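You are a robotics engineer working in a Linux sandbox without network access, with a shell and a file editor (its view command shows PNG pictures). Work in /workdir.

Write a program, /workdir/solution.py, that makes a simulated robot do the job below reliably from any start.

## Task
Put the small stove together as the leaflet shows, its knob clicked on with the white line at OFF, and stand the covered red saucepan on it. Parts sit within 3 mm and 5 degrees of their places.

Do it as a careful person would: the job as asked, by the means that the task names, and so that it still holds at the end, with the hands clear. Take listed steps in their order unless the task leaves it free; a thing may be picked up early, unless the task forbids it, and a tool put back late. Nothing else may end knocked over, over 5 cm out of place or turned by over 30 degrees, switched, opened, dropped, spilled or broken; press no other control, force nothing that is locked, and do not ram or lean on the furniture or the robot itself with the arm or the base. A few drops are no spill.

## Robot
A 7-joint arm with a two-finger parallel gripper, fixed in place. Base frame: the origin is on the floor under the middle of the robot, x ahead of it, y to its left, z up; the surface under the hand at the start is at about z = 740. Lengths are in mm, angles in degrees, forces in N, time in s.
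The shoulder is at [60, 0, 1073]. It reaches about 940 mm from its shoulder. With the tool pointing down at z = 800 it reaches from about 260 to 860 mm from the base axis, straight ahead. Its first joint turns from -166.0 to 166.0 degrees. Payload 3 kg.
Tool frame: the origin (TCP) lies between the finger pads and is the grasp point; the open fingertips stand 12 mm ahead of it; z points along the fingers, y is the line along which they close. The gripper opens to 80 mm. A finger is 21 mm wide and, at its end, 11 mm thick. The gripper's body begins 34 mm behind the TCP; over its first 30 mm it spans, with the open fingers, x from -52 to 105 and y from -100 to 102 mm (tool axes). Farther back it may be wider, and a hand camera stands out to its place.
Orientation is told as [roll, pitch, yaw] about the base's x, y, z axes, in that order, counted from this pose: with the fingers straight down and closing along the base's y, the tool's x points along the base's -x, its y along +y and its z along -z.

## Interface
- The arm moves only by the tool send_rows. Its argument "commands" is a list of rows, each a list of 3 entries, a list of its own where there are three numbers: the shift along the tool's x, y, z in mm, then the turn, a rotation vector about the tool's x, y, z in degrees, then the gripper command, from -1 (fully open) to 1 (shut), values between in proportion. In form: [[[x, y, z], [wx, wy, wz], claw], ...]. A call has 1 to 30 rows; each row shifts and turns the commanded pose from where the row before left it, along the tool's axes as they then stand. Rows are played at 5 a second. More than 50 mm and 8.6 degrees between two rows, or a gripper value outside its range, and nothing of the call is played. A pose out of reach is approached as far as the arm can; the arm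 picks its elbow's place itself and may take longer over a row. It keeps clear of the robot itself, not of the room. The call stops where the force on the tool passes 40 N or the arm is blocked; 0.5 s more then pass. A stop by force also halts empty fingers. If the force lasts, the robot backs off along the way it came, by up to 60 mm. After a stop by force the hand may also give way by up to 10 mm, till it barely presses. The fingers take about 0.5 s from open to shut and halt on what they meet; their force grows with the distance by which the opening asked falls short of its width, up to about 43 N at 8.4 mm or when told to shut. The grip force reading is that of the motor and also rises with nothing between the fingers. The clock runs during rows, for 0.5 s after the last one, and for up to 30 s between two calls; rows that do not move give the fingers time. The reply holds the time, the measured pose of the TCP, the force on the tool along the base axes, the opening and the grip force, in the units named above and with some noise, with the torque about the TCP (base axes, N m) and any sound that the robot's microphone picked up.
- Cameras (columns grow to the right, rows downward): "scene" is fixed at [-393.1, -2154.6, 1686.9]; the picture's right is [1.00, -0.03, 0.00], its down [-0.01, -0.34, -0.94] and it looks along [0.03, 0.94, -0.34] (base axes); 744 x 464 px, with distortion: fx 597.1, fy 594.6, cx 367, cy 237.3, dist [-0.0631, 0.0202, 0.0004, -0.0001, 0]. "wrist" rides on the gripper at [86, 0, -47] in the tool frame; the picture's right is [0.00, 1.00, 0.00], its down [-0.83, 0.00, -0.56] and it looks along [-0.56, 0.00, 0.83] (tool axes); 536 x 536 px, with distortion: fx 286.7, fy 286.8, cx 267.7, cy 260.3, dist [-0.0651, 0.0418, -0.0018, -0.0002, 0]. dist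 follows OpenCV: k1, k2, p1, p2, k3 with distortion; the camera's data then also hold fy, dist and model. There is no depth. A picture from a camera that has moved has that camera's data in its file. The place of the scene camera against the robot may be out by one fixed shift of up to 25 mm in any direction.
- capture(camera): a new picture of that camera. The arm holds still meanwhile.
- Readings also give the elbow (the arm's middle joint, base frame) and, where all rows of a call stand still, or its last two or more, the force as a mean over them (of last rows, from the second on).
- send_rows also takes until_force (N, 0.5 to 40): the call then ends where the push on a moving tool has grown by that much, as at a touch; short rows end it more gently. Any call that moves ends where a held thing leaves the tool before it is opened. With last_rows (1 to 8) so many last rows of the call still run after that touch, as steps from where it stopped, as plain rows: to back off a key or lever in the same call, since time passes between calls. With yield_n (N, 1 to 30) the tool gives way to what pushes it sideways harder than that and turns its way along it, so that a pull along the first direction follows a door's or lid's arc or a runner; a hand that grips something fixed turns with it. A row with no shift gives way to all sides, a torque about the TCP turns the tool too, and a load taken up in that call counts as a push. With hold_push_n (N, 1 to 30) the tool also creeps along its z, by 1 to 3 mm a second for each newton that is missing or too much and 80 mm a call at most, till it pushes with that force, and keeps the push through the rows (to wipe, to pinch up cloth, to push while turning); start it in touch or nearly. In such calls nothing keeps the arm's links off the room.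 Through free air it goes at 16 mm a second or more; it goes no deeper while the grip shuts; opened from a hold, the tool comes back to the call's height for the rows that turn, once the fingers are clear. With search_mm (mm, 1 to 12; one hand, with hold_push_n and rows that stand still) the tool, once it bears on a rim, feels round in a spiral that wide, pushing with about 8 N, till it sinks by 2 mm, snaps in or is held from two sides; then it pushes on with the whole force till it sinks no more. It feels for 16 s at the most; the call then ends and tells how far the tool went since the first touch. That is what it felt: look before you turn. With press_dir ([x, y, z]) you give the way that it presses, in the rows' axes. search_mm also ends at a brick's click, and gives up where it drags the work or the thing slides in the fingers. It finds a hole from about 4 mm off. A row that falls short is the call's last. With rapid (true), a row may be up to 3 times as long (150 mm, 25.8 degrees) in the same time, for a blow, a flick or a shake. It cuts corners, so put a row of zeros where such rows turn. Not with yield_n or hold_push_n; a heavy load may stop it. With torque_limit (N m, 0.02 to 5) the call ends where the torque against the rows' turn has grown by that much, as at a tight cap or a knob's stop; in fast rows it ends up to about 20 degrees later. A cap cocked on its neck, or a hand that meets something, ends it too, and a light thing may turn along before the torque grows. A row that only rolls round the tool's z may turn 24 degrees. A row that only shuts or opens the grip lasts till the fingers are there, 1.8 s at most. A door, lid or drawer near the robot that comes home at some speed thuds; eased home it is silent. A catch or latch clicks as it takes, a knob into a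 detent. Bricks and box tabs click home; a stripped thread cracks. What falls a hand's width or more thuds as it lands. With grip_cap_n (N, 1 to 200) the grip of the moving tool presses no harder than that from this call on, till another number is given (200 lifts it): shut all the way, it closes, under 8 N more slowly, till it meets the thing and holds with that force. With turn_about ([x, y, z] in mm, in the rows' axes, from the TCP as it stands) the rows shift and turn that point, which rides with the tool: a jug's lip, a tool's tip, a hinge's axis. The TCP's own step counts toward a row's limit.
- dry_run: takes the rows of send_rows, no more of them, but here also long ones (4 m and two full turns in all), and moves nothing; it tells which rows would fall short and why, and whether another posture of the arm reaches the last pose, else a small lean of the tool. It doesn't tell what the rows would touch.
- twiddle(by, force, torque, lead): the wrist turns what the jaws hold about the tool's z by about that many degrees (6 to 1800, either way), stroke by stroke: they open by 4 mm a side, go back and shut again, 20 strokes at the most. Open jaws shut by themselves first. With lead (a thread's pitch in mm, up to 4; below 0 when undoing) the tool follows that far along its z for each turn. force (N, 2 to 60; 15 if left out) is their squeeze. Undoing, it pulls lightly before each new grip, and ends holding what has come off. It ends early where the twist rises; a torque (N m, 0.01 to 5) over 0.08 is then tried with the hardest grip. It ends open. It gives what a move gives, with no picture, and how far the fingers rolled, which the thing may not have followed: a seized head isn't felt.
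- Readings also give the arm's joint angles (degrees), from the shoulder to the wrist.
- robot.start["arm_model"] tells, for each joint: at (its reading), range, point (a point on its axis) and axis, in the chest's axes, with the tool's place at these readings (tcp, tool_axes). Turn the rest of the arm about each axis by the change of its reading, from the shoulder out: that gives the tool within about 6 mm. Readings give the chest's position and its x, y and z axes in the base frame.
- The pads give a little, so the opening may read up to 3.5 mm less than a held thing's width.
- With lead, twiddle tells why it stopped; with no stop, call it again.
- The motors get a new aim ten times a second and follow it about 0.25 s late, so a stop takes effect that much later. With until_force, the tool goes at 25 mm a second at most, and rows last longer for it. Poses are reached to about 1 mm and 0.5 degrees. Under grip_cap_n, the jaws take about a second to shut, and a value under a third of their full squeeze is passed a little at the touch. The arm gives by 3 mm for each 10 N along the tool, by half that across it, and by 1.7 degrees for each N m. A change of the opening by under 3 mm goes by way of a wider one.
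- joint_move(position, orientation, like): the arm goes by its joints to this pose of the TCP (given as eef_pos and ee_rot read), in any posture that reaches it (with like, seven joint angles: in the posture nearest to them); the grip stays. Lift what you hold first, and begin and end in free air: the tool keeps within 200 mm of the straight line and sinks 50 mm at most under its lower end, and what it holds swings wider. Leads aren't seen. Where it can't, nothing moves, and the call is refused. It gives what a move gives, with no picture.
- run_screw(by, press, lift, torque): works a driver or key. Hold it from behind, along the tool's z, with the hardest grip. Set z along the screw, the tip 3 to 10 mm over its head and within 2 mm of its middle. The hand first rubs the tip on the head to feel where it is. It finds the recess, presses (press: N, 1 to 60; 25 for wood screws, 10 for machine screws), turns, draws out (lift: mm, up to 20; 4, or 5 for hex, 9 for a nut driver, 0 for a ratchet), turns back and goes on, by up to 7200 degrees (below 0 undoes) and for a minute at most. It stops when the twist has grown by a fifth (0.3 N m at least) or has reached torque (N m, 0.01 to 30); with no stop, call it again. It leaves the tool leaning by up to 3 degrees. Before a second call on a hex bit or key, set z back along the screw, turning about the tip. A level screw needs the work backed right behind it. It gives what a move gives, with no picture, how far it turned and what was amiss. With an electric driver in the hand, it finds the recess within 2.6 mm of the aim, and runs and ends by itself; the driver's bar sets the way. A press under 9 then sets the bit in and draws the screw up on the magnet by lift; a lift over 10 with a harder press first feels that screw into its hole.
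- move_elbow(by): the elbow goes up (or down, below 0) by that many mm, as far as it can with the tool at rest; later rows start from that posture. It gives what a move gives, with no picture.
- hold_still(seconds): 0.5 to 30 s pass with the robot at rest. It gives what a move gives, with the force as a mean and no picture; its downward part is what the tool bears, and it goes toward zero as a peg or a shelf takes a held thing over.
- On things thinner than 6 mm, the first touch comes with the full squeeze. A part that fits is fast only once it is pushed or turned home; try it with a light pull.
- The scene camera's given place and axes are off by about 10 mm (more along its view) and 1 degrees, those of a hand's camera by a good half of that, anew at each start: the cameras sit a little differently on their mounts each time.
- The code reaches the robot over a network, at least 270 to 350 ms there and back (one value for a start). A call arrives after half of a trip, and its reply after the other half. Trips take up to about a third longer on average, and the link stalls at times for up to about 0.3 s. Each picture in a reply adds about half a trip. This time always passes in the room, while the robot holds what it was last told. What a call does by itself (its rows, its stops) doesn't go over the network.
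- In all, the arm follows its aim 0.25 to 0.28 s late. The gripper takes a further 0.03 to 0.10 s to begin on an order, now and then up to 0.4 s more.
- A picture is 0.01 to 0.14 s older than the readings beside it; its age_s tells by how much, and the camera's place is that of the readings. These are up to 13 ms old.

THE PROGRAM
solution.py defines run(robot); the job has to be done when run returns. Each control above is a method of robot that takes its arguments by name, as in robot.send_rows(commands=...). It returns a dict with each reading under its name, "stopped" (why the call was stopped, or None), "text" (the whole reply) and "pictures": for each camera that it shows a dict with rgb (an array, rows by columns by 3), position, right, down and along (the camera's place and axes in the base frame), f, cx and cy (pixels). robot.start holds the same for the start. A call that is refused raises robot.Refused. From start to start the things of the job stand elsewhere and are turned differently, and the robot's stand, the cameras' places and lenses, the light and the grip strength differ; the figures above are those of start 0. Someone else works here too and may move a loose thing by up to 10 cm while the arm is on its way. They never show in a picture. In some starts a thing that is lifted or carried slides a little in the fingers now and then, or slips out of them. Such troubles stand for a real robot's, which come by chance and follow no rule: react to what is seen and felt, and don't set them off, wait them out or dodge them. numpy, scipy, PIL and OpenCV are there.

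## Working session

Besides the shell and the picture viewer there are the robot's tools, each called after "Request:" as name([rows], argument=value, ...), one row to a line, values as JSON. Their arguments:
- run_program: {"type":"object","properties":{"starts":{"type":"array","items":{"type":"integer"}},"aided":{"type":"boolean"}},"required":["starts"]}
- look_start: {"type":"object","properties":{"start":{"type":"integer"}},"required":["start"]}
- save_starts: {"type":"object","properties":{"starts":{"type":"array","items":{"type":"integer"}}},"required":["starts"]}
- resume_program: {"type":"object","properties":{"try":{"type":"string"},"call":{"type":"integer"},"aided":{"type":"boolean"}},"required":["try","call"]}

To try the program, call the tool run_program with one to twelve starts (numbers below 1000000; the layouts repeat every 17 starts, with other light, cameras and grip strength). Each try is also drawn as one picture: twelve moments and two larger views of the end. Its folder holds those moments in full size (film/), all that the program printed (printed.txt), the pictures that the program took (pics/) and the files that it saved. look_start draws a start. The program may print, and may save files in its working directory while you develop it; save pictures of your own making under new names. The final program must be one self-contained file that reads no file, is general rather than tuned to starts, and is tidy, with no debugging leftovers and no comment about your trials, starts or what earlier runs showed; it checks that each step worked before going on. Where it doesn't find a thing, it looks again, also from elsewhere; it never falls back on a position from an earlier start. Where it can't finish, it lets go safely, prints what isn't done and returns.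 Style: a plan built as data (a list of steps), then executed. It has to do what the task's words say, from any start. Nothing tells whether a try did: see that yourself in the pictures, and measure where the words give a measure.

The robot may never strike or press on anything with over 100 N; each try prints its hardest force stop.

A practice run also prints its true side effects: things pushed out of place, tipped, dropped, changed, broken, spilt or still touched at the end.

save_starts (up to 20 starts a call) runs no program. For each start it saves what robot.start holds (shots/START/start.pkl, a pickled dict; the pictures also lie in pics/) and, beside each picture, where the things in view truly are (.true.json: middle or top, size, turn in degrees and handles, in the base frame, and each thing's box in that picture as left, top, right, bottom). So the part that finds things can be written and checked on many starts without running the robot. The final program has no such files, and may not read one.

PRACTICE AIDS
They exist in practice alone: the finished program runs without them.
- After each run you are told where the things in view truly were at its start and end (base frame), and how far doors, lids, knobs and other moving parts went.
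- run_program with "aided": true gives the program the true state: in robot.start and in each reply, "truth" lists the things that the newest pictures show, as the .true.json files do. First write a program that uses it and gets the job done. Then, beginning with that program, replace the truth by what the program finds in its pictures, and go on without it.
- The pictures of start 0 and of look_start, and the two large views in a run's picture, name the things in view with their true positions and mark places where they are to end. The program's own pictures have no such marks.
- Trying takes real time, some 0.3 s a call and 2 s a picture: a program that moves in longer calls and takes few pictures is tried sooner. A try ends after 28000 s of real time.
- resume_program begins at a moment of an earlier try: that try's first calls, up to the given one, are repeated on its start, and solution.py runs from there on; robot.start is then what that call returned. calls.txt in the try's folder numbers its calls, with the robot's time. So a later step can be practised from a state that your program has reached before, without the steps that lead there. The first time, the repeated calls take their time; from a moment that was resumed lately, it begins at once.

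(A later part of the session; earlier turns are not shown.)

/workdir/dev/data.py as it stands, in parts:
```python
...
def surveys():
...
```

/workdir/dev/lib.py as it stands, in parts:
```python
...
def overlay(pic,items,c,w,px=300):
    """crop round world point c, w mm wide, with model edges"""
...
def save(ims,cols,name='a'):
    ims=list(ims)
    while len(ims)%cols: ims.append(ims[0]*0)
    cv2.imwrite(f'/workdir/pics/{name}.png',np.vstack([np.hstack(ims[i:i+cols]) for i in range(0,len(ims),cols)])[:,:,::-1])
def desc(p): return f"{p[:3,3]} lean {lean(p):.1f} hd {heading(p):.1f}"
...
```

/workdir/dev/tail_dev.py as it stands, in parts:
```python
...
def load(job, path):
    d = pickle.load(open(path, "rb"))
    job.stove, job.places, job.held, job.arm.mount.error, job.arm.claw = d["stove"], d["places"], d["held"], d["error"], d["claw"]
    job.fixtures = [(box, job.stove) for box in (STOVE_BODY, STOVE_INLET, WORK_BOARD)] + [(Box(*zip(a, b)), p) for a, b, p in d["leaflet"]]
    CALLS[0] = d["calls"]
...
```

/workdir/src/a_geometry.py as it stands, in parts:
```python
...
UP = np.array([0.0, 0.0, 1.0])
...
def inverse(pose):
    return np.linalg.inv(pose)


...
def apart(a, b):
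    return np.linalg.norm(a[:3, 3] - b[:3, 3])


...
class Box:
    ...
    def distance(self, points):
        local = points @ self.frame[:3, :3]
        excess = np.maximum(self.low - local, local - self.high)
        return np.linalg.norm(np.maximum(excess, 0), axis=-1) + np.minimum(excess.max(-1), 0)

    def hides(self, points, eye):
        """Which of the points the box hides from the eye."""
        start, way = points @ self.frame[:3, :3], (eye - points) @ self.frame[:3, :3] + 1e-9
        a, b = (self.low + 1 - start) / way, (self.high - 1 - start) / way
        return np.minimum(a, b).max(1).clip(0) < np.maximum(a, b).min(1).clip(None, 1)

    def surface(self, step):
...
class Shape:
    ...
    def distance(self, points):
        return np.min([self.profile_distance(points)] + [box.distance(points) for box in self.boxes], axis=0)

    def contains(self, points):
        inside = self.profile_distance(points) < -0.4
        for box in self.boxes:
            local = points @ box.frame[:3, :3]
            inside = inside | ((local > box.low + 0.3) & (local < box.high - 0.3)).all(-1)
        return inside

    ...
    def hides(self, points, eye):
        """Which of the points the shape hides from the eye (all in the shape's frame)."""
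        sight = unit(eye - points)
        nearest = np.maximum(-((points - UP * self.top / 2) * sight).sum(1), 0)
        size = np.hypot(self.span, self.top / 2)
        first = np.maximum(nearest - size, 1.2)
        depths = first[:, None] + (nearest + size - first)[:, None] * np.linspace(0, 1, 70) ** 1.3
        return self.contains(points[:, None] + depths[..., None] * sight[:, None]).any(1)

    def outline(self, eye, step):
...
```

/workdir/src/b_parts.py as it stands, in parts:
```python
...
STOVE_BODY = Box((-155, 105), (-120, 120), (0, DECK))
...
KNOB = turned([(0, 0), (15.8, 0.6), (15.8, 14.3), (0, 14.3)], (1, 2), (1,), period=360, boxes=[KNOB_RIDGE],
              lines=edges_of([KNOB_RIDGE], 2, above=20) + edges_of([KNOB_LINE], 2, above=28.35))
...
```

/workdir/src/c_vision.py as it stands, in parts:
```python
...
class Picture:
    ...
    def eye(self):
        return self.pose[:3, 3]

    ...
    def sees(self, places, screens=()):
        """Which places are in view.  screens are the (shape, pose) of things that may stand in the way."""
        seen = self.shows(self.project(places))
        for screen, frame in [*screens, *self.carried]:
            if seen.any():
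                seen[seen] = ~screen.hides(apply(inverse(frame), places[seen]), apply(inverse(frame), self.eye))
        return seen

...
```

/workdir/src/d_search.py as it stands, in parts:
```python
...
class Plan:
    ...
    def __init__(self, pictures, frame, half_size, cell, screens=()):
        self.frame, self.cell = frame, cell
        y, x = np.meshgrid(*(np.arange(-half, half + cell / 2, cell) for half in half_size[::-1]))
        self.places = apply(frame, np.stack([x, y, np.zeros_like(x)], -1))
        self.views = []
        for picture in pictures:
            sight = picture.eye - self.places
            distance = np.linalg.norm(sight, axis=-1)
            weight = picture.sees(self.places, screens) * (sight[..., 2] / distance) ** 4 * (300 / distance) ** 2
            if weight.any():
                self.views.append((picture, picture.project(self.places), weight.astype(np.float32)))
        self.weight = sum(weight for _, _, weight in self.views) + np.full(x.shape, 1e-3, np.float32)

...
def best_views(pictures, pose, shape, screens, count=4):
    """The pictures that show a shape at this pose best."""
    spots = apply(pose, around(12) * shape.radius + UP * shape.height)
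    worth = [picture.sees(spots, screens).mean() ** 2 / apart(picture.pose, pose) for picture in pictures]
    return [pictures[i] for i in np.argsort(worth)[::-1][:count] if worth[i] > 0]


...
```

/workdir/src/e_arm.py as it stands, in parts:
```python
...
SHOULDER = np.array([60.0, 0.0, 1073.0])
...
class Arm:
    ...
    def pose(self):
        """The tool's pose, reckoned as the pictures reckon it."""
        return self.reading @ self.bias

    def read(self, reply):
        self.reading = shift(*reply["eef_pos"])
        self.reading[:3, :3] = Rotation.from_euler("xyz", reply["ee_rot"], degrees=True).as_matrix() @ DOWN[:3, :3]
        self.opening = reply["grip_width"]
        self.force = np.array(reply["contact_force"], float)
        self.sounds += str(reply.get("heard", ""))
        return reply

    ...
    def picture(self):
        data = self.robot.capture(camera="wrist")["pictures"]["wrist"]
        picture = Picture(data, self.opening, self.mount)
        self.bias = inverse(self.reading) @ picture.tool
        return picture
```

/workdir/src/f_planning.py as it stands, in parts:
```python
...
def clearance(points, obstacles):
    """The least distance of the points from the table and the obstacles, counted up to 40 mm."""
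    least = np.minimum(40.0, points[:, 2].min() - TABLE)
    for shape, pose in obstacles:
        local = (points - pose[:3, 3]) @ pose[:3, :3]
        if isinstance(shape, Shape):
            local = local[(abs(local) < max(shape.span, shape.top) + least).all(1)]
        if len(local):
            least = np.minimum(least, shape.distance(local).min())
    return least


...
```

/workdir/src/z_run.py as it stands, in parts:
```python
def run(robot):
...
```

```bash
cd /workdir; cat src/g_job.py src/z_run.py; ls -la dev/lay*.pkl
```

```text
# ---------------------------------------------------------------- the plan

@dataclass(eq=False)
class Step:
    """Puts a part onto something.

    height is that of the seated part above it, depth how far the part slides in on the way there, heading the
    way it is to point in the stove's frame, and snaps whether it has to be pushed home.
    """
    part: str
    onto: str
    height: float
    depth: float
    heading: float = None
    snaps: bool = False


PLAN = [
    Step("drip tray", onto="burner tube", height=0.0, depth=22.0),
    Step("burner base", onto="burner tube", height=4.0, depth=18.0),
    Step("flame ring", onto="burner base", height=24.0, depth=6.0),
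    Step("burner cap", onto="flame ring", height=14.0, depth=6.0),
    Step("pan support", onto="drip tray", height=0.0, depth=14.0, heading=45.0),
    Step("knob", onto="spindle", height=2.2, depth=12.0, heading=0.0, snaps=True),
    Step("saucepan", onto="pan support", height=64.0, depth=3.0, heading=70.0),
    Step("lid", onto="saucepan", height=62.5, depth=7.0),
]

# Views as (x, y, heading, tilt, distance) in the stove's frame.
SURVEY = [(20, -350, -60, 12, 400), (0, -300, 0, 34, 400), (20, 0, 0, 34, 430), (0, 300, 0, 34, 400),
          (0, 350, 70, 12, 400), (50, 100, 110, 30, 430), (100, 0, 180, 12, 430), (80, -200, 130, 25, 430)]
SEARCH_ORDER = ("saucepan", "lid", "pan support", "drip tray", "burner base", "flame ring", "knob", "burner cap")
ATTEMPTS = 8
HOVER = 130.0
REGRASP_COST = 12.0
CLOSE_MATCH = 0.4


def log(*words):
    print(*words)


# ---------------------------------------------------------------- the job

class Job:
    """Knows where the things are, and has the arm look at them and handle them."""

    def __init__(self, robot):
        self.arm = Arm(robot)
        self.stove = None
        self.fixtures = []
        self.places = {}
        self.last_seen = {}
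        self.held = None

    # ------------------------------------------------------------ moving about

    def obstacles(self, *without):
        return self.fixtures + [(SHAPES[name], pose) for name, pose in self.places.items() if name not in without]

    def room(self, tool):
        """The free space round the hand, and what it holds, at this pose."""
        points = [HAND, finger_points(round(self.arm.opening))]
        if self.held:
            name, grasp = self.held
            points.append(apply(inverse(grasp.pose), SHAPES[name].surface(8.0)))
        return clearance(apply(tool, np.vstack(points)), self.obstacles())

    def travel(self, goal):
        """Goes to the goal on the lowest way that is clear."""
        start = self.arm.pose
        needed = min(25.0, self.room(start) - 2, self.room(goal) - 2)
        routes = [[goal]] if apart(start, goal) < 150 else []
        for lift in (0, 40, 80, 140, 220):
            height = max(start[2, 3], goal[2, 3]) + lift
            routes.append([shift(z=height - end[2, 3]) @ end for end in (start, goal) if height > end[2, 3] + 5] + [goal])
        for route in routes:
            if all(self.room(pose) >= needed for pose in self.arm.through(route, 20.0)):
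                return self.arm.move(*route, stride=30.0 if self.held else 45.0)
        raise Trouble("there is no clear way for the hand")

    def look(self, tool):
        self.travel(tool)
        return self.arm.picture()

    def look_from(self, frame, views):
        """Pictures from those of the views that the arm can get to."""
        tools = [viewpoint(apply(frame, (x, y, 0)), heading(frame) + towards, tilt, distance)
                 for x, y, towards, tilt, distance in views]
        return [self.look(tool) for tool in tools if self.room(tool) > 20 and self.arm.can_follow(tool)]

    # ------------------------------------------------------------ finding things

    def find_stove(self):
        arm = self.arm
        arm.grip(FULLY_OPEN)
        arm.move(shift(z=max(0.0, 1150 - arm.pose[2, 3])) @ arm.pose)
        pictures = []
        for azimuths in ((70, 20, -30), (-70, -5, 45, 105)):
            pictures += self.look_from(shift(SHOULDER[0], 0, TABLE),
                                       [(*560 * turn(z=azimuth)[:2, 0], azimuth, 15, 500) for azimuth in azimuths])
            rough = find_board(pictures)
            if rough is not None:
                pictures += self.look_from(rough, SURVEY)
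                features = calibrate(pictures, arm.mount)
                self.stove = find_stove(pictures, rough)
            if self.stove is not None:
                break
        else:
            raise Trouble("the stove is not to be seen")
        self.set_stove(self.stove)
        self.fixtures.append(find_leaflet(features, self.stove))
        for name in SEARCH_ORDER:
            self.find_part(name, pictures, self.stove, (270, 600))

    def set_stove(self, stove):
        self.stove = stove
        self.fixtures[:3] = [(box, stove) for box in (STOVE_BODY, STOVE_INLET, WORK_BOARD)]
        self.places.update({"burner tube": stove @ shift(z=DECK), "spindle": stove @ SPINDLE_PLACE})

    def sharpen(self):
        """Looks at the burner tube from all sides, which tells its place and what is left of the camera's error."""
        tube, mount = self.places["burner tube"], self.arm.mount
        pictures = self.look_from(tube @ shift(z=15), [(0, 0, towards, 34, 150) for towards in (160, 70, -20, -90)])
        fits = [(picture, fit(TUBE, tube, [picture], (2, 2, 0, 0, 0, 0))) for picture in pictures]
        fits = [(picture, result) for picture, result in fits if result.score > CLOSE_MATCH]
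        if len(fits) < 2:
            raise Trouble("the burner tube is not where it was seen")
        slopes = np.vstack([np.c_[np.eye(2), -picture.tool[:2, :2]] for picture, _ in fits])
        x, y, *error = np.linalg.lstsq(slopes, np.concatenate([result.pose[:2, 3] for _, result in fits]), rcond=None)[0]
        mount.error = inverse(Picture.STATED_MOUNT) @ shift(*error) @ Picture.STATED_MOUNT @ mount.error
        tube = shift(x, y, tube[2, 3])
        spindle = tube @ turn(z=heading(self.stove)) @ shift(z=-DECK) @ SPINDLE_PLACE
        pictures = self.look_from(spindle, [(0, 0, towards, 30, 130) for towards in (-60, 30)])
        result = fit(SPINDLE, spindle, pictures, (2, 2, 0.5, 0, 0, 0))
        log("sharpen", np.array(error), result, inverse(spindle) @ result.pose)
        self.set_stove(stove_frame(tube, result.pose if result.score > CLOSE_MATCH else spindle))

    def find_part(self, name, pictures, area, half_size, levels=(-3.0,)):
        results = [result for level in levels
                   for result in search(PARTS[name], pictures, area @ shift(z=level), half_size, self.obstacles())]
        small = [pose for other, pose in self.places.items() if other in ("knob", "burner cap")]
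        results = [result for result in results if convincing(result) and all(apart(result.pose, pose) > 20 for pose in small)]
        if results:
            self.places[name] = max(results, key=merit).pose
            log("found", name, max(results, key=merit), inverse(self.stove) @ self.places[name])

    def lose(self, name):
        if name in self.places:
            self.last_seen[name] = self.places.pop(name)

    def find_again(self, step):
        """Looks for a part round the place where it was seen last, and then everywhere."""
        name = step.part
        levels = (-3.0, DECK + 2, self.seats(step)[0][2, 3] - BOARD)
        self.arm.grip(FULLY_OPEN)
        if name in self.last_seen:
            area = shift(*self.last_seen[name][:2, 3], BOARD) @ turn(z=heading(self.stove))
            pictures = self.look_from(area, [(0, 0, -20, 25, 380), (0, 0, 70, 15, 380), (0, 0, 160, 20, 380)])
            self.find_part(name, pictures, area, (170, 170), levels)
        if name not in self.places:
            self.find_part(name, self.look_from(self.stove, SURVEY), self.stove, (350, 700), levels)
        if name not in self.places:
            raise Trouble(f"the {name} is not to be seen")

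    def measure(self, name, guess, pictures, spread, resting=True):
        """The pose of a part that is expected near the guess; None if the last picture does not show it there."""
        shape, screens = SHAPES[name], self.obstacles(name)
        result = fit(shape, guess, pictures[-1:], spread, screens)
        if result.score > CLOSE_MATCH and len(pictures) > 1:
            joint = fit(shape, result.pose, pictures, spread, screens)
            result, pictures = (joint, pictures) if joint.score > 0.8 * result.score else (result, pictures[-1:])
        if resting and lean(result.pose) < 7:
            middle = shift(z=shape.top / 2)
            level = fit(shape, upright(result.pose @ middle) @ inverse(middle), pictures, (1.5, 1.5, 1, 0, 0, 4), screens)
            result = level if level.score > result.score - 0.05 else result
        log("  measure", name, result, inverse(guess) @ result.pose, round(lean(result.pose), 1))
        return result.pose if result.score > CLOSE_MATCH else None

    # ------------------------------------------------------------ choosing grasps and places

    def true_seat(self, step):
        """Where the step's part sits on a stove that is put together without any play."""
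        below = next((self.true_seat(other) for other in PLAN if other.part == step.onto), self.places.get(step.onto))
        return shift(*below[:3, 3] + UP * step.height) @ turn(z=heading(self.stove) + (step.heading or 0.0))

    def seats(self, step):
        """The poses in which to put the step's part: on what is below it, drawn towards its true seat."""
        seat = self.true_seat(step)
        offset = (self.places.get(step.onto, seat)[:3, 3] - seat[:3, 3]) * [1, 1, 0]
        seat = shift(*offset - unit(offset) * min(0.8, np.linalg.norm(offset) / 2)) @ seat
        return [seat @ turn(z=yaw) for yaw in np.arange(0, 360, SHAPES[step.part].period or 15)]

    def sits(self, step, within):
        """Whether the part was in its place when it was last measured."""
        if step.part not in self.places or step.onto not in self.places:
            return False
        place, period = self.places[step.part], SHAPES[step.part].period
        error = inverse(self.true_seat(step)) @ place
        off = max(np.hypot(*error[:2, 3]), np.hypot(*(place - self.places[step.onto])[:2, 3]))
        twisted = abs(wrap(heading(error), period)) if period else 0.0
        return max(off, abs(error[2, 3])) < within and max(lean(error), twisted) < within * 5 / 3

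    def free_places(self, name):
        """Poses on the board in which a part would stand clear of all else."""
        shape, others = SHAPES[name], self.obstacles(name)

        def space(spot):
            gaps = [apart(spot, pose) - SHAPES[other].span for other, pose in self.places.items()]
            return min(STOVE_BODY.distance(apply(inverse(self.stove), spot[:3, 3])), *gaps, 130) - 0.02 * stretch(spot @ DOWN)

        spots = [self.stove @ shift(x, y) for x in range(-170, 71, 30) for y in range(-360, 361, 30)
                 if max(abs(x + 30) - 185, abs(y) - 420) < -shape.radius - 15]
        places = [spot @ turn(z=yaw) for spot in sorted(spots, key=space)[-8:] for yaw in range(0, 360, 30)]
        return [place for place in places if clearance(apply(shift(z=15) @ place, shape.surface(10.0)), others) > 10]

    def suitable(self, name, places, grasp):
        """Yields (cost, place) for the places where a part can be put down from this grasp, the best first."""
        others = self.obstacles(name)
        return ranked(places, lambda place: strain(grasp.tool(place)),
                      lambda place: crowding(shift(z=2) @ grasp.tool(place), grasp.width + 6, others))

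    def choose_grasp(self, step):
        name = step.part
        place, others, seats = self.places[name], self.obstacles(name), self.seats(step)

        def way_cost(grasp):
            way = [grasp.tool(place, back) for back in (12, 25, 50, HOVER)]
            return 0.0 if all(reachable(tool) and clearance(apply(tool, HAND), others) > 3 for tool in way) else np.inf

        def seat_cost(grasp):
            return min(REGRASP_COST, next(self.suitable(name, seats, grasp), [np.inf])[0])

        choices = ranked(GRASPS[name], lambda grasp: grasp.cost, lambda grasp: strain(grasp.tool(place)),
                         lambda grasp: crowding(grasp.tool(place), grasp.opening, others), way_cost, seat_cost)
        for cost, grasp in islice(choices, 25):
            if self.arm.can_follow(grasp.tool(place, HOVER), grasp.tool(place)):
                log("grasp", name, round(cost, 2), place @ grasp.pose @ DOWN)
                return grasp
        raise Trouble(f"the hand cannot get at the {name}")

    def choose_place(self, places, most=np.inf):
        """The best of the places for the held part that the arm can get to; None if there is none."""
        name, grasp = self.held
        for cost, place in islice(self.suitable(name, places, grasp), 10):
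            if cost < most and self.arm.can_follow(grasp.tool(place, HOVER), grasp.tool(place)):
                return place
        return None

    # ------------------------------------------------------------ handling

    def approach(self, step):
        """Brings the open fingers round the step's part, checking on the way that it is still there."""
        name, arm = step.part, self.arm
        if name not in self.places:
            self.find_again(step)
        grasp, expected = self.choose_grasp(step), self.places[name]
        arm.grip(FULLY_OPEN)
        pictures = [self.look(grasp.tool(expected, HOVER))]
        if SHAPES[name] is KNOB:
            self.places[name] = identify(PARTS[name], expected, pictures, self.obstacles(name)).pose
        place = self.confirm(name, pictures, (3, 3, 1.5, 4, 4, 6))
        if apart(place, expected) > 5 or angle_between(place, expected) > 8:
            raise Trouble(f"the {name} lies otherwise than it seemed")
        arm.move(grasp.tool(place, 55), stride=12.0)
        place = self.confirm(name, pictures + [arm.picture()], (2, 2, 1.5, 4, 4, 4))
        arm.grip(grasp.opening)
        arm.move(grasp.tool(place, 25), stride=5.0, until_force=8)
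        arm.settle(grasp.tool(place, 25))
        stopped = arm.follow([grasp.tool(place)], 2.5, until_force=5)
        log("  at grasp", stopped and stopped[:18], inverse(grasp.tool(place)) @ arm.pose)
        if apart(arm.pose, grasp.tool(place)) > 3:
            raise Trouble(f"the hand met something on its way to the {name}")
        self.confirm(name, [arm.picture()], (1.5, 1.5, 1, 2, 2, 2))
        return grasp

    def confirm(self, name, pictures, spread):
        place = self.measure(name, self.places[name], pictures, spread)
        if place is None:
            self.lose(name)
            raise Trouble(f"the {name} is not where it was")
        self.places[name] = place
        return place

    def pick(self, step):
        name, arm = step.part, self.arm
        grasp = self.approach(step)
        tool = arm.pose
        arm.grip(0)
        log("  gripped", arm.opening, arm.force, inverse(tool) @ arm.pose)
        if not grasp.fits(arm.opening):
            raise Trouble(f"the fingers did not close on the {name}")
        self.held = (name, replace(grasp, pose=inverse(self.places.pop(name)) @ tool))
        arm.move(shift(z=25) @ tool, stride=5.0)
        arm.move(shift(z=HOVER) @ tool, stride=25.0)
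        self.look_at_held()

    def look_at_held(self):
        """Takes a picture and measures in it how the part sits in the fingers."""
        name, grasp = self.held
        picture = self.arm.picture()
        for spread in ((2.5, 2.5, 2.5, 6, 6, 4), (6, 6, 6, 15, 15, 10)):
            place = self.measure(name, picture.tool @ inverse(grasp.pose), [picture], spread, resting=False)
            if place is not None:
                self.held = (name, replace(grasp, pose=inverse(place) @ picture.tool))
                picture.carried = [(SHAPES[name], place)]
                return picture
        raise Trouble(f"the {name} is not in the fingers as it was")

    def over(self, place, height):
        return shift(z=height) @ place @ self.held[1].pose

    def lower(self, place, depth):
        """Lowers the held part into a place until it touches down."""
        self.arm.move(self.over(place, depth + 6), stride=5.0, until_force=6)
        self.arm.settle(self.over(place, depth + 6))
        stopped = self.arm.follow([self.over(place, -6)], 1.2, until_force=4)
        log("  down", stopped and stopped[:18], self.arm.force, inverse(place) @ self.arm.pose @ inverse(self.held[1].pose))

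    def let_go(self):
        """Opens the fingers, draws back and measures where the part has come to lie."""
        (name, grasp), arm = self.held, self.arm
        place = self.places[name] = arm.pose @ inverse(grasp.pose)
        self.held = None
        arm.grip(min(grasp.opening, grasp.width + 10))
        arm.move(grasp.tool(place, 25), stride=5.0)
        arm.move(grasp.tool(place, 55), stride=15.0)
        arm.grip(FULLY_OPEN)
        self.confirm(name, [arm.picture(), self.look(grasp.tool(place, HOVER))], (2, 2, 2, 3, 3, 3))

    def set_aside(self):
        place = self.choose_place(self.free_places(self.held[0]))
        if place is None:
            raise Trouble(f"there is no room to put the {self.held[0]} down")
        self.travel(self.over(place, 60))
        with suppress(Trouble):
            self.look_at_held()
        self.lower(place, 20)
        self.let_go()

    def put_on(self, step):
        arm = self.arm
        seat = self.choose_place(self.seats(step), REGRASP_COST + 3)
        if seat is None:
            return self.set_aside()
        aside = unit(self.over(seat, 0)[:3, 0] * [1, 1, 0])
        pictures = []
        for back, height in ((50, 70), (20, 35)):
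            view = self.over(seat, step.depth + height)
            self.travel(shift(*-aside * back) @ view if arm.can_follow(shift(*-aside * back) @ view) else view)
            pictures.append(self.look_at_held())
        guess = self.places[step.onto]
        result = fit(SHAPES[step.onto], guess, pictures, (1.5, 1.5, 0.5, 0.3, 0.3, 1), self.obstacles(step.onto))
        log("  target", step.onto, result, inverse(guess) @ result.pose)
        if result.score > CLOSE_MATCH and result.points > 60:
            self.places[step.onto] = result.pose
        seat = shift(*self.seats(step)[0][:3, 3] - seat[:3, 3]) @ seat
        arm.sounds = ""
        self.lower(seat, step.depth)
        if step.snaps:
            arm.follow([self.over(seat, -6)], 0.7, until_force=12)
            log("  press", arm.sounds, inverse(seat) @ arm.pose @ inverse(self.held[1].pose))
        if not self.held[1].fits(arm.opening):
            raise Trouble(f"the {step.part} has left the fingers")
        if abs((arm.pose - self.over(seat, 0))[2, 3]) > 3.5:
            raise Trouble(f"the {step.part} did not go into its place")
        self.let_go()
        log("  seated", inverse(self.true_seat(step)) @ self.places[step.part])

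    def recover(self):
        """After a mishap, gets the hand into free air and takes stock of what it holds."""
        arm = self.arm
        if self.held and not self.held[1].fits(arm.opening):
            name, grasp = self.held
            self.last_seen[name] = arm.pose @ inverse(grasp.pose)
            self.held = None
        if not self.held:
            arm.grip(arm.opening + 10)
        if self.room(arm.pose) < 35:
            arm.follow([shift(z=25) @ arm.pose], 5.0)
            arm.follow([shift(z=45) @ arm.pose], 15.0)

    # ------------------------------------------------------------ carrying out the plan

    def carry_out(self, step):
        for attempt in range(ATTEMPTS):
            try:
                if self.held and attempt % 3 == 0:
                    self.set_aside()
                if not self.held:
                    self.pick(step)
                self.put_on(step)
            except Trouble as trouble:
                log(f"TROUBLE {step.part}: {trouble}")
                self.recover()
            if self.sits(step, 2.9 if step.snaps or attempt > 1 else 2.2):
                return
        raise Trouble(f"the {step.part} could not be put in its place")

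    def withdraw(self):
        """Puts down what is still held and takes the hand well clear."""
        with suppress(Trouble):
            if self.held:
                self.set_aside()
        self.arm.follow([shift(z=max(0.0, 1120 - self.arm.pose[2, 3])) @ self.arm.pose], 25.0)


def run(robot):
    job = Job(robot)
    try:
        job.find_stove()
        job.sharpen()
        for step in PLAN:
            job.carry_out(step)
    except Trouble as trouble:
        print(f"Stopped: {trouble}.")
    job.withdraw()
    left = [step.part for step in PLAN if job.stove is None or not job.sits(step, 3.0)]
    print(f"Not in place: {', '.join(left)}." if left else "The stove is put together and the covered saucepan stands on it.")
-rw-r--r-- 1 agent agent 2271 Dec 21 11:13 dev/lay0.pkl
-rw-r--r-- 1 agent agent 2271 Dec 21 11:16 dev/lay1.pkl
-rw-r--r-- 1 agent agent 2271 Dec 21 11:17 dev/lay11.pkl
-rw-r--r-- 1 agent agent 2271 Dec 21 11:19 dev/lay12.pkl
-rw-r--r-- 1 agent agent 2271 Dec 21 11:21 dev/lay13.pkl
-rw-r--r-- 1 agent agent 2271 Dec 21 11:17 dev/lay2.pkl
-rw-r--r-- 1 agent agent 2271 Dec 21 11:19 dev/lay3.pkl
-rw-r--r-- 1 agent agent 2271 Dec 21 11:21 dev/lay4.pkl
-rw-r--r-- 1 agent agent 2271 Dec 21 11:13 dev/lay7.pkl
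-rw-r--r-- 1 agent agent 2098 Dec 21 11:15 dev/lay9.pkl
```

```bash
sleep 200; cat /tmp/a.txt /tmp/b.txt; cat /workdir/dev/lib.py /workdir/dev/data.py
```

```text
== 0 130s 
     19s tray 3.9/0.7 t24 | base 0.0/0.0 t0 | ring 6.2/0.7 t30 | cap 0.8/0.8 t0 | support 0.0/0.0 t0 | knob 13.8/0.2 t30 w32 | pan 1.2/0.0 t0 | lid 0.0/0.0 t0
== 1 115s 
     13s tray 2.9/0.7 t24 | base 0.0/0.0 t0 | ring 2.2/0.4 t10 | cap 0.8/0.8 t0 | support 0.0/0.0 t0 | knob 12.2/3.8 t20 w32 | pan 1.3/0.0 t0 | lid 0.0/0.0 t0
== 2 104s cap 0.90/0.95 e1.4 l5/0 y0
     4s tray 0.8/0.7 t24 | base 0.0/0.0 t0 | ring 0.2/0.2 t0 | cap 2.2/0.8 t0 | support 0.1/0.0 t0 | knob 8.1/0.1 t38 w32 | pan 1.3/0.0 t0 | lid 0.0/0.0 t0
== 3 94s 
     16s tray 2.1/0.7 t24 | base 0.5/0.0 t10 | ring 4.6/0.6 t20 | cap 0.8/0.8 t0 | support 0.0/0.0 t0 | knob 8.8/2.4 t10 w29 | pan 1.3/0.0 t0 | lid 0.0/0.0 t0
== 4 96s knob 0.58/0.88 e0.7 l10/16 y-6 | cap 0.88/0.98 e1.2 l8/0 y0
     5s tray 2.6/0.7 t24 | base 0.0/0.0 t0 | ring 0.2/0.2 t0 | cap 1.2/0.8 t0 | support 0.0/0.0 t0 | knob 7.3/2.4 t10 w29 | pan 1.3/0.0 t0 | lid 0.0/0.0 t0
== 5 85s 
     7s tray 3.5/0.7 t24 | base 0.0/0.0 t0 | ring 1.0/0.4 t10 | cap 4.5/2.4 t20 | support 0.5/0.0 t10 | knob FAIL the hand cannot get at the knob | pan 1.4/0.0 t0 | lid 0.0/0.0 t0
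== 6 75s 
     8s tray 1.1/0.7 t24 | base 0.0/0.0 t0 | ring 0.2/0.2 t0 | cap 1.2/0.8 t0 | support 0.0/0.0 t0 | knob FAIL the hand cannot get at the knob | pan 1.3/0.0 t0 | lid 0.0/0.0 t0
== 7 108s 
     7s tray 3.2/0.7 t24 | base 3.3/0.0 t30 | ring 0.2/0.2 t0 | cap 0.8/0.8 t0 | support 0.0/0.0 t0 | knob 1.5/0.0 t10 w11 | pan 1.3/0.0 t0 | lid 0.0/0.0 t0
== 9 136s pan 0.71/0.60 e1.5 l0/0 y0 | support 0.54/0.74 e2.5 l0/0 y0 | burner cap MISSING
     5s tray 2.4/0.7 t24 | base 0.0/0.0 t0 | ring 1.0/0.3 t0 | cap FAIL 'burner cap' | support 0.0/0.0 t0 | knob 2.1/1.0 t0 w11 | pan 1.1/0.0 t0 | lid 0.0/0.0 t0
== 11 108s 
     7s tray 2.6/0.7 t24 | base 0.0/0.0 t0 | ring 0.2/0.2 t0 | cap 4.4/1.9 t10 | support 0.0/0.0 t0 | knob 3.3/0.7 t20 w11 | pan 1.4/0.0 t0 | lid 0.0/0.0 t0
== 12 115s 
     5s tray 2.2/0.7 t24 | base 0.0/0.0 t0 | ring 2.9/0.6 t20 | cap 1.0/0.8 t0 | support 0.2/0.0 t0 | knob 8.7/1.1 t38 w32 | pan 1.3/0.0 t0 | lid 0.0/0.0 t0
== 13 111s 
     11s tray 2.8/0.7 t24 | base 0.0/0.0 t0 | ring 0.2/0.2 t0 | cap 0.8/0.8 t0 | support 0.0/0.0 t0 | knob 15.4/99.0 t30 w29 | pan 1.3/0.0 t0 | lid 0.0/0.0 t0
== 15 98s 
     4s tray 1.2/0.7 t24 | base 0.0/0.0 t0 | ring FAIL the hand cannot get at the flame ring | cap 0.8/0.8 t0 | support 0.0/0.0 t0 | knob 3.2/1.1 t20 w11 | pan 1.3/0.0 t0 | lid 0.0/0.0 t0
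import glob,pickle,sys,time
for f in sorted(glob.glob('/workdir/src/[a-y]_*.py')): exec(compile(open(f).read(),f,'exec'))
np.set_printoptions(precision=2,suppress=True,linewidth=200)
def overlay(pic,items,c,w,px=300):
    """crop round world point c, w mm wide, with model edges"""
    u=pic.project(np.array(c,float)); d=np.linalg.norm(pic.eye-c); half=w/2/d*287; s=px/(2*half)
    M=np.array([[-s,0,px/2+s*u[0]],[0,-s,px/2+s*u[1]]])
    im=cv2.warpAffine((255*(pic.rgb/255.)**.7).astype(np.uint8),M,(px,px),flags=cv2.INTER_CUBIC)
    for shape,pose in items:
        pts,_=shape.outline(apply(inverse(pose),pic.eye),w/60)
        q=pic.project(apply(pose,pts)); ok=pic.shows(q)
        for (x,y),o in zip(q@M[:,:2].T+M[:,2],ok): cv2.circle(im,(int(x*16),int(y*16)),14,(0,255,0) if o else (255,0,255),-1,cv2.LINE_AA,4)
    return im
def save(ims,cols,name='a'):
    ims=list(ims)
    while len(ims)%cols: ims.append(ims[0]*0)
    cv2.imwrite(f'/workdir/pics/{name}.png',np.vstack([np.hstack(ims[i:i+cols]) for i in range(0,len(ims),cols)])[:,:,::-1])
def desc(p): return f"{p[:3,3]} lean {lean(p):.1f} hd {heading(p):.1f}"
import json,os
def runpic(run,n,mount,opening=80):
    f=f'/workdir/runs/{run}/pics/{n:03d}_wrist'
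    d=json.load(open(f+'.json')); d['rgb']=cv2.imread(f+'.png')[:,:,::-1]
    return Picture(d,opening,mount)
def runpics(run): return sorted(int(os.path.basename(f)[:-10]) for f in glob.glob(f'/workdir/runs/{run}/pics/*_wrist.png'))
def runmount(f):
    m=Mount(); m.error=pickle.load(open(f,'rb'))['error']; return m
def runfits(run):
    F=pickle.load(open(glob.glob(f'/workdir/runs/{run}*/fits.pkl')[0],'rb')); run=os.path.basename(os.path.dirname(glob.glob(f'/workdir/runs/{run}*/fits.pkl')[0]))
    N=runpics(run); pos=np.array([json.load(open(f'/workdir/runs/{run}/pics/{n:03d}_wrist.json'))['position'] for n in N])
    for f in F:
        m=Mount(); m.error=f['error']
        f['load']=lambda f=f,m=m:[runpic(run,N[np.linalg.norm(pos-p,axis=1).argmin()],m,o) for p,o in f['pics']]
    return F
def polish(shape,pose,P,spread):
    change=np.zeros(6); spread=np.array(spread,float)*[1,1,1,1,1,bool(shape.period)]
    for blur in (1.2,.8,.8):
        profiles,slopes=edge_profiles(shape,nudged(shape,pose,change),P,(),4.0); rows=np.arange(len(profiles)); ticks=np.arange(profiles.shape[1])*PROFILE_STEP-4
        merit=ridges(profiles,0.1)*np.exp(-0.5*(ticks/blur)**2); index=merit[:,1:-1].argmax(1)+1
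        left,top,right=(profiles[rows,index+k] for k in (-1,0,1)); offset=ticks[index]+PROFILE_STEP*((right-left)/(2*(2*top-left-right)+1e-9)).clip(-.5,.5); weight=merit[rows,index]
        st=4/(spread+1e-4)**2; change+=np.linalg.solve((slopes.T*weight)@slopes+np.diag(st),(slopes.T*weight)@offset-st*change)
    return Fit(nudged(shape,pose,change),weight.mean(),len(weight))
def tune(mk,x,DATA,steps=(.3,.15)):
    def ev(x): S=mk(x); return [polish(S,g,P,sp) for P,g,sp in DATA]
    x=np.array(x,float); best=np.mean([r.score for r in ev(x)]); print(x,best)
    for st in steps:
        for i in range(len(x)):
            for d in (st,-st):
                for k in range(6):
                    y=x.copy(); y[i]+=d; sc=np.mean([r.score for r in ev(y)])
                    if sc>best+.001: best,x=sc,y
                    else: break
        print(x,best)
    return x,ev(x)
exec(open('/workdir/dev/lib.py').read())
import json,os
def surveys():
    for f in sorted(glob.glob('/workdir/runs/00[789]_*/survey.pkl'),key=lambda f:int(f.split('start')[1].split('/')[0])):
        s=int(f.split('start')[1].split('/')[0]); S,T=pickle.load(open(f,'rb')); m=Mount()
        c=f.replace('survey','mount')
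        if not os.path.exists(c):
            pts=calibrate([Picture(p,80,m) for p in S],m); pickle.dump((m.error,pts),open(c,'wb'))
        m.error,pts=pickle.load(open(c,'rb'))
        st=T['small steel stove']; F=shift(*st['centre'][:2],746)@turn(z=st['yaw']+90)@shift(25,10,0)
        yield s,S,[Picture(p,80,m) for p in S],T,F,pts
NAMES={'tray':'drip tray','base':'burner base','ring':'brass flame ring','cap':'burner cap','support':'small pan support','knob':'stove knob','pan':'red saucepan','lid':'red saucepan lid'}
```

```bash
cd /workdir; cat > dev/p1.py <<'E'
import cProfile,pstats,sys
sys.argv=['x','6']
cProfile.run(open('/workdir/dev/t9.py').read(),'/tmp/prof')
pstats.Stats('/tmp/prof').sort_stats('cumtime').print_stats(28)
E
time python3 dev/p1.py 2>&1 | cut -c1-150 | grep -v '^$'; nproc; python3 -c "import numpy,cv2;print(numpy.__version__,cv2.__version__,cv2.getNumThreads())"; env | grep -i thread
```

```text
== 6 59s 
     11s tray 1.1/0.7 t24 | base 0.0/0.0 t0 | ring 0.2/0.2 t0 | cap 1.2/0.8 t0 | support 0.0/0.0 t0 | knob FAIL the hand cannot get at the knob | pan 
Mon Dec 21 11:27:10 2026    /tmp/prof
         6295088 function calls (6277678 primitive calls) in 74.463 seconds
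   Ordered by: cumulative time
   List reduced from 2739 to 28 due to restriction <28>
   ncalls  tottime  percall  cumtime  percall filename:lineno(function)
    527/1    0.019    0.000   74.472   74.472 {built-in method builtins.exec}
        8    0.009    0.001   57.074    7.134 /workdir/src/g_job.py:141(find_part)
        8    0.012    0.001   57.064    7.133 /workdir/src/d_search.py:159(search)
     3609    2.657    0.001   35.292    0.010 /workdir/src/c_vision.py:85(sees)
        9    0.000    0.000   30.766    3.418 /workdir/src/d_search.py:145(identify)
       49    0.001    0.000   25.782    0.526 /workdir/src/d_search.py:135(examine)
       53    2.216    0.042   24.108    0.455 /workdir/src/c_vision.py:218(fit)
       10    0.838    0.084   21.896    2.190 /workdir/src/d_search.py:8(__init__)
      265    0.644    0.002   20.679    0.078 /workdir/src/c_vision.py:175(edge_profiles)
33400/32780    0.031    0.000   20.623    0.001 {built-in method builtins.max}
   237126   15.805    0.000   15.805    0.000 {method 'reduce' of 'numpy.ufunc' objects}
       40    0.001    0.000   15.611    0.390 /workdir/src/d_search.py:154(<genexpr>)
    15589    4.179    0.000   14.792    0.001 /workdir/src/a_geometry.py:165(hides)
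    13353    4.791    0.000   11.717    0.001 /workdir/src/a_geometry.py:110(hides)
   159/29    0.033    0.000   11.375    0.392 /workdir/src/f_planning.py:28(ranked)
        8    0.000    0.000   10.954    1.369 /workdir/src/g_job.py:225(choose_grasp)
    15589    2.789    0.000    8.855    0.001 /workdir/src/a_geometry.py:154(contains)
     2964    2.163    0.001    8.526    0.003 /workdir/src/f_planning.py:16(clearance)
  205/178    0.001    0.000    8.453    0.047 {built-in method builtins.next}
       67    0.001    0.000    8.021    0.120 /workdir/src/g_job.py:233(seat_cost)
     1405    0.033    0.000    7.942    0.006 /workdir/src/f_planning.py:46(crowding)
      274    0.051    0.000    7.740    0.028 /workdir/src/d_search.py:116(colour_match)
    15632    6.438    0.000    7.634    0.000 /workdir/src/c_vision.py:62(project)
     1066    0.013    0.000    6.752    0.006 /workdir/src/g_job.py:223(<lambda>)
     1100    0.652    0.001    5.393    0.005 /workdir/src/a_geometry.py:174(outline)
      225    0.004    0.000    4.980    0.022 /workdir/src/d_search.py:152(<lambda>)
    29131    0.061    0.000    4.919    0.000 {method 'max' of 'numpy.ndarray' objects}
2
2.3.5 4.12.0 2
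real	1m14.970s
user	1m46.383s
sys	0m0.790s
```

```bash
cd /workdir; python3 - <<'E'
s=open('src/a_geometry.py').read()
s=s.replace('''        local = points @ self.frame[:3, :3]
        excess = np.maximum(self.low - local, local - self.high)
        return np.linalg.norm(np.maximum(excess, 0), axis=-1) + np.minimum(excess.max(-1), 0)

    def hides(self, points, eye):
        """Which of the points the box hides from the eye."""
        start, way = points @ self.frame[:3, :3], (eye - points) @ self.frame[:3, :3] + 1e-9
        a, b = (self.low + 1 - start) / way, (self.high - 1 - start) / way
        return np.minimum(a, b).max(1).clip(0) < np.maximum(a, b).min(1).clip(None, 1)
''','''        excess = self.excess(points)
        return np.linalg.norm(np.maximum(excess, 0), axis=0) + np.minimum(excess.max(0), 0)

    def excess(self, points):
        """How far the points lie beyond the box, one row for each of its axes."""
        local = self.frame[:3, :3].T @ points.reshape(-1, 3).T
        return np.maximum(self.low[:, None] - local, local - self.high[:, None]).reshape(3, *points.shape[:-1])

    def hides(self, points, eye):
        """Which of the points the box hides from the eye."""
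        start, way = self.frame[:3, :3].T @ points.T, self.frame[:3, :3].T @ (eye - points).T + 1e-9
        a, b = (self.low[:, None] + 1 - start) / way, (self.high[:, None] - 1 - start) / way
        return np.minimum(a, b).max(0).clip(0) < np.maximum(a, b).min(0).clip(None, 1)
''')
s=s.replace('''            local = points @ box.frame[:3, :3]
            inside = inside | ((local > box.low + 0.3) & (local < box.high - 0.3)).all(-1)
''','''            inside |= box.excess(points).max(0) < -0.3
''')
s=s.replace('''        nearest = np.maximum(-((points - UP * self.top / 2) * sight).sum(1), 0)
        size = np.hypot(self.span, self.top / 2)
        first = np.maximum(nearest - size, 1.2)
        depths = first[:, None] + (nearest + size - first)[:, None] * np.linspace(0, 1, 70) ** 1.3
        return self.contains(points[:, None] + depths[..., None] * sight[:, None]).any(1)
''','''        middle, size = UP * self.top / 2, np.hypot(self.span, self.top / 2)
        nearest = np.maximum(((middle - points) * sight).sum(1), 0)[:, None]
        hidden = np.linalg.norm(points + nearest * sight - middle, axis=1) < size
        if hidden.any():
            first = np.maximum(nearest - size, 1.2)
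            depths = (first + (nearest + size - first) * np.linspace(0, 1, 70) ** 1.3)[hidden]
            hidden[hidden] = self.contains(points[hidden, None] + depths[..., None] * sight[hidden, None]).any(1)
        return hidden
''')
open('src/a_geometry.py','w').write(s)
s=open('src/f_planning.py').read()
s=s.replace('''        local = (points - pose[:3, 3]) @ pose[:3, :3]
        if isinstance(shape, Shape):
            local = local[(abs(local) < max(shape.span, shape.top) + least).all(1)]
        if len(local):
            least = np.minimum(least, shape.distance(local).min())
''','''        local = pose[:3, :3].T @ (points - pose[:3, 3]).T
        if isinstance(shape, Shape):
            local = local[:, abs(local).max(0) < max(shape.span, shape.top) + least]
        if local.size:
            least = np.minimum(least, shape.distance(local.T).min())
''')
open('src/f_planning.py','w').write(s)
s=open('src/d_search.py').read()
s=s.replace('''            weight = picture.sees(self.places, screens) * (sight[..., 2] / distance) ** 4 * (300 / distance) ** 2
''','''            weight = picture.sees(self.places, screens) * ((sight[..., 2] / distance) ** 2 * 300 / distance) ** 2
''')
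open('src/d_search.py','w').write(s)
E
time python3 dev/p1.py 2>&1 | cut -c1-150 | grep -v '^$' | head -24
```

```text
== 6 43s 
     8s tray 1.1/0.7 t24 | base 0.0/0.0 t0 | ring 0.2/0.2 t0 | cap 1.2/0.8 t0 | support 0.0/0.0 t0 | knob FAIL the hand cannot get at the knob | pan 1
Mon Dec 21 11:28:33 2026    /tmp/prof
         6099730 function calls (6082315 primitive calls) in 55.167 seconds
   Ordered by: cumulative time
   List reduced from 2740 to 28 due to restriction <28>
   ncalls  tottime  percall  cumtime  percall filename:lineno(function)
    527/1    0.018    0.000   55.177   55.177 {built-in method builtins.exec}
        8    0.017    0.002   41.694    5.212 /workdir/src/g_job.py:141(find_part)
        8    0.013    0.002   41.675    5.209 /workdir/src/d_search.py:159(search)
        9    0.000    0.000   21.165    2.352 /workdir/src/d_search.py:145(identify)
     3609    2.986    0.001   19.099    0.005 /workdir/src/c_vision.py:85(sees)
       49    0.001    0.000   17.194    0.351 /workdir/src/d_search.py:135(examine)
       53    2.313    0.044   16.843    0.318 /workdir/src/c_vision.py:218(fit)
       10    0.674    0.067   15.990    1.599 /workdir/src/d_search.py:8(__init__)
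33400/32780    0.026    0.000   14.034    0.000 {built-in method builtins.max}
      265    0.704    0.003   13.255    0.050 /workdir/src/c_vision.py:175(edge_profiles)
       40    0.001    0.000   10.040    0.251 /workdir/src/d_search.py:154(<genexpr>)
    15632    6.869    0.000    8.188    0.001 /workdir/src/c_vision.py:62(project)
   159/29    0.030    0.000    7.881    0.272 /workdir/src/f_planning.py:28(ranked)
        8    0.000    0.000    7.594    0.949 /workdir/src/g_job.py:225(choose_grasp)
  205/177    0.000    0.000    5.768    0.033 {built-in method builtins.next}
       67    0.001    0.000    5.472    0.082 /workdir/src/g_job.py:233(seat_cost)
      274    0.057    0.000    5.340    0.019 /workdir/src/d_search.py:116(colour_match)
real	0m55.596s
user	1m21.426s
sys	0m0.766s
```

```bash
cd /workdir; cat > dev/t10.py <<'E'
exec(open('/workdir/dev/lib.py').read())
for s in (0,1,2,3,4,5,6,7,9,11,12,13,15):
    stove,places,leaf=pickle.load(open(f'dev/lay{s}.pkl','rb'))
    k=inverse(stove)@places['knob']; r=inverse(stove)@places['flame ring']
    print(s,'stove',desc(stove),'| knob',desc(k),'d',round(np.linalg.norm(places['knob'][:3,3]-SHOULDER)),'| ring',r[:3,3],round(np.linalg.norm(places['flame ring'][:3,3]-SHOULDER)),'| leaf',(inverse(stove)@leaf[0][2])[:3,3],leaf[0][0][1].round(),leaf[0][1][1].round())
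E
python3 dev/t10.py; ls runs | head -40; ls shots
```

```text
0 stove [517.11  67.11 746.  ] lean 0.0 hd 0.8 | knob [145.93  74.2   -0.44] lean 1.3 hd -131.0 d 700 | ring [148.36 -83.48  -0.71] 690 | leaf [221.51   0.     0.  ] -260.0 220.0
1 stove [662.89  17.39 746.  ] lean 0.0 hd 0.0 | knob [191.33   6.98  -4.86] lean 0.5 hd -170.3 d 861 | ring [ 118.8  -381.81   -0.46] 872 | leaf [251.5   0.    0. ] -231.0 253.0
2 stove [315.25 410.85 746.  ] lean 0.0 hd 44.9 | knob [ -2.02 163.95   0.67] lean 1.2 hd -37.6 d 634 | ring [ 156.83 -340.47   -0.12] 744 | leaf [211.92  -0.     0.  ] -208.0 280.0
3 stove [493.13 454.45 746.  ] lean 0.0 hd 44.4 | knob [154.37 194.42   0.6 ] lean 1.2 hd -94.4 d 874 | ring [ 174.35 -133.57   -1.9 ] 874 | leaf [238.81   0.     0.  ] -267.0 261.0
4 stove [351.28 439.87 746.  ] lean 0.0 hd 45.8 | knob [161.46 189.34  -2.06] lean 10.2 hd -109.9 d 808 | ring [  50.78 -479.48   -5.96] 762 | leaf [232.6  -0.    0. ] -200.0 271.0
5 stove [429.85 529.16 746.  ] lean 0.0 hd 41.8 | knob [139.87 133.45  -0.9 ] lean 0.5 hd 157.3 d 881 | ring [ 107.95 -381.31   -1.36] 839 | leaf [231.94   0.     0.  ] -211.0 304.0
6 stove [562.77 118.2  746.  ] lean 0.0 hd 0.0 | knob [163.56 100.24  -2.85] lean 11.9 hd -45.5 d 775 | ring [ 146.85 -385.14   -0.75] 775 | leaf [237.05   0.     0.  ] -210.0 259.0
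7 stove [615.63 -31.53 746.  ] lean 0.0 hd 0.1 | knob [  8.26 271.21  -0.33] lean 0.9 hd -74.0 d 694 | ring [  53.97 -409.41   -0.48] 821 | leaf [193.76   0.     0.  ] -190.0 285.0
9 stove [501.09 -24.06 746.  ] lean 0.0 hd -0.5 | knob [123.2  180.46  -0.41] lean 1.4 hd 18.0 d 672 | ring [ 168.42 -452.43   -7.39] 841 | leaf [249.69  -0.     0.  ] -177.0 313.0
11 stove [392.91 477.17 746.  ] lean 0.0 hd 47.0 | knob [104.83 185.22   0.39] lean 0.8 hd -94.8 d 801 | ring [ 120.42 -379.16    0.45] 824 | leaf [231.49   0.     0.  ] -182.0 296.0
12 stove [497.92 456.16 746.  ] lean 0.0 hd 46.6 | knob [  2.94 171.99   0.51] lean 0.9 hd -121.2 d 734 | ring [ 123.24 -340.78    0.29] 893 | leaf [221.05  -0.     0.  ] -264.0 239.0
13 stove [562.62  17.45 746.  ] lean 0.0 hd -0.1 | knob [ 66.08 163.    -0.43] lean 1.2 hd 5.5 d 681 | ring [ 199.18 -206.45   -5.77] 799 | leaf [258.48   0.     0.  ] -200.0 290.0
15 stove [479.88 381.87 746.  ] lean 0.0 hd 44.8 | knob [196.25  78.79  -6.17] lean 1.3 hd -0.5 d 835 | ring [ 171.71 -450.63   -5.44] 939 | leaf [261.04   0.     0.  ] -224.0 298.0
002_start0
003_start0
004_start0
005_start8
006_start0
007_start0
007_start3
008_start1
008_start11
008_start12
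008_start15
008_start2
008_start4
008_start5
008_start6
008_start7
008_start9
009_start13
010_start0
011_start0
012_start0
013_start0
014_start0
015_start0
016_start0
016_start2
017_start0
017_start2
0
1
10
11
12
13
14
15
16
2
3
4
5
6
7
8
9
```

```bash
cd /workdir; ls runs/008_start5 runs/008_start5/pics | head -60; cat > dev/t11.py <<'E'
exec(open('/workdir/dev/data.py').read())
ims=[]
for s,S,P,T,F,pts in surveys():
    if s not in (5,6,1,15): continue
    stove,places,leaf=pickle.load(open(f'dev/lay{s}.pkl','rb'))
    k=places['knob']
    print(s,{n:(inverse(stove)@p)[:3,3].round().tolist() for n,p in places.items() if apart(p,k)<220})
    for p in best_views(P,k,KNOB,[(STOVE_BODY,stove)],2): ims.append(overlay(p,[(KNOB,k)],k[:3,3],420,400))
save(ims,4)
E
python3 dev/t11.py
```

```text
runs/008_start5:
calls.txt
film
film.png
mount.pkl
pics
printed.txt
solution.py
survey.pkl

runs/008_start5/pics:
000_scene.json
000_scene.png
000_wrist.json
000_wrist.png
003_wrist.json
003_wrist.png
006_wrist.json
006_wrist.png
008_wrist.json
008_wrist.png
011_wrist.json
011_wrist.png
013_wrist.json
013_wrist.png
016_wrist.json
016_wrist.png
018_wrist.json
018_wrist.png
021_wrist.json
021_wrist.png
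023_wrist.json
023_wrist.png
026_wrist.json
026_wrist.png
028_wrist.json
028_wrist.png
1 {'burner tube': [0.0, 0.0, 75.0], 'knob': [191.0, 7.0, -5.0]}
5 {'burner tube': [0.0, 0.0, 75.0], 'pan support': [60.0, 327.0, -1.0], 'knob': [140.0, 133.0, -1.0]}
6 {'burner tube': [0.0, 0.0, 75.0], 'knob': [164.0, 100.0, -3.0]}
15 {'knob': [196.0, 79.0, -6.0]}
```

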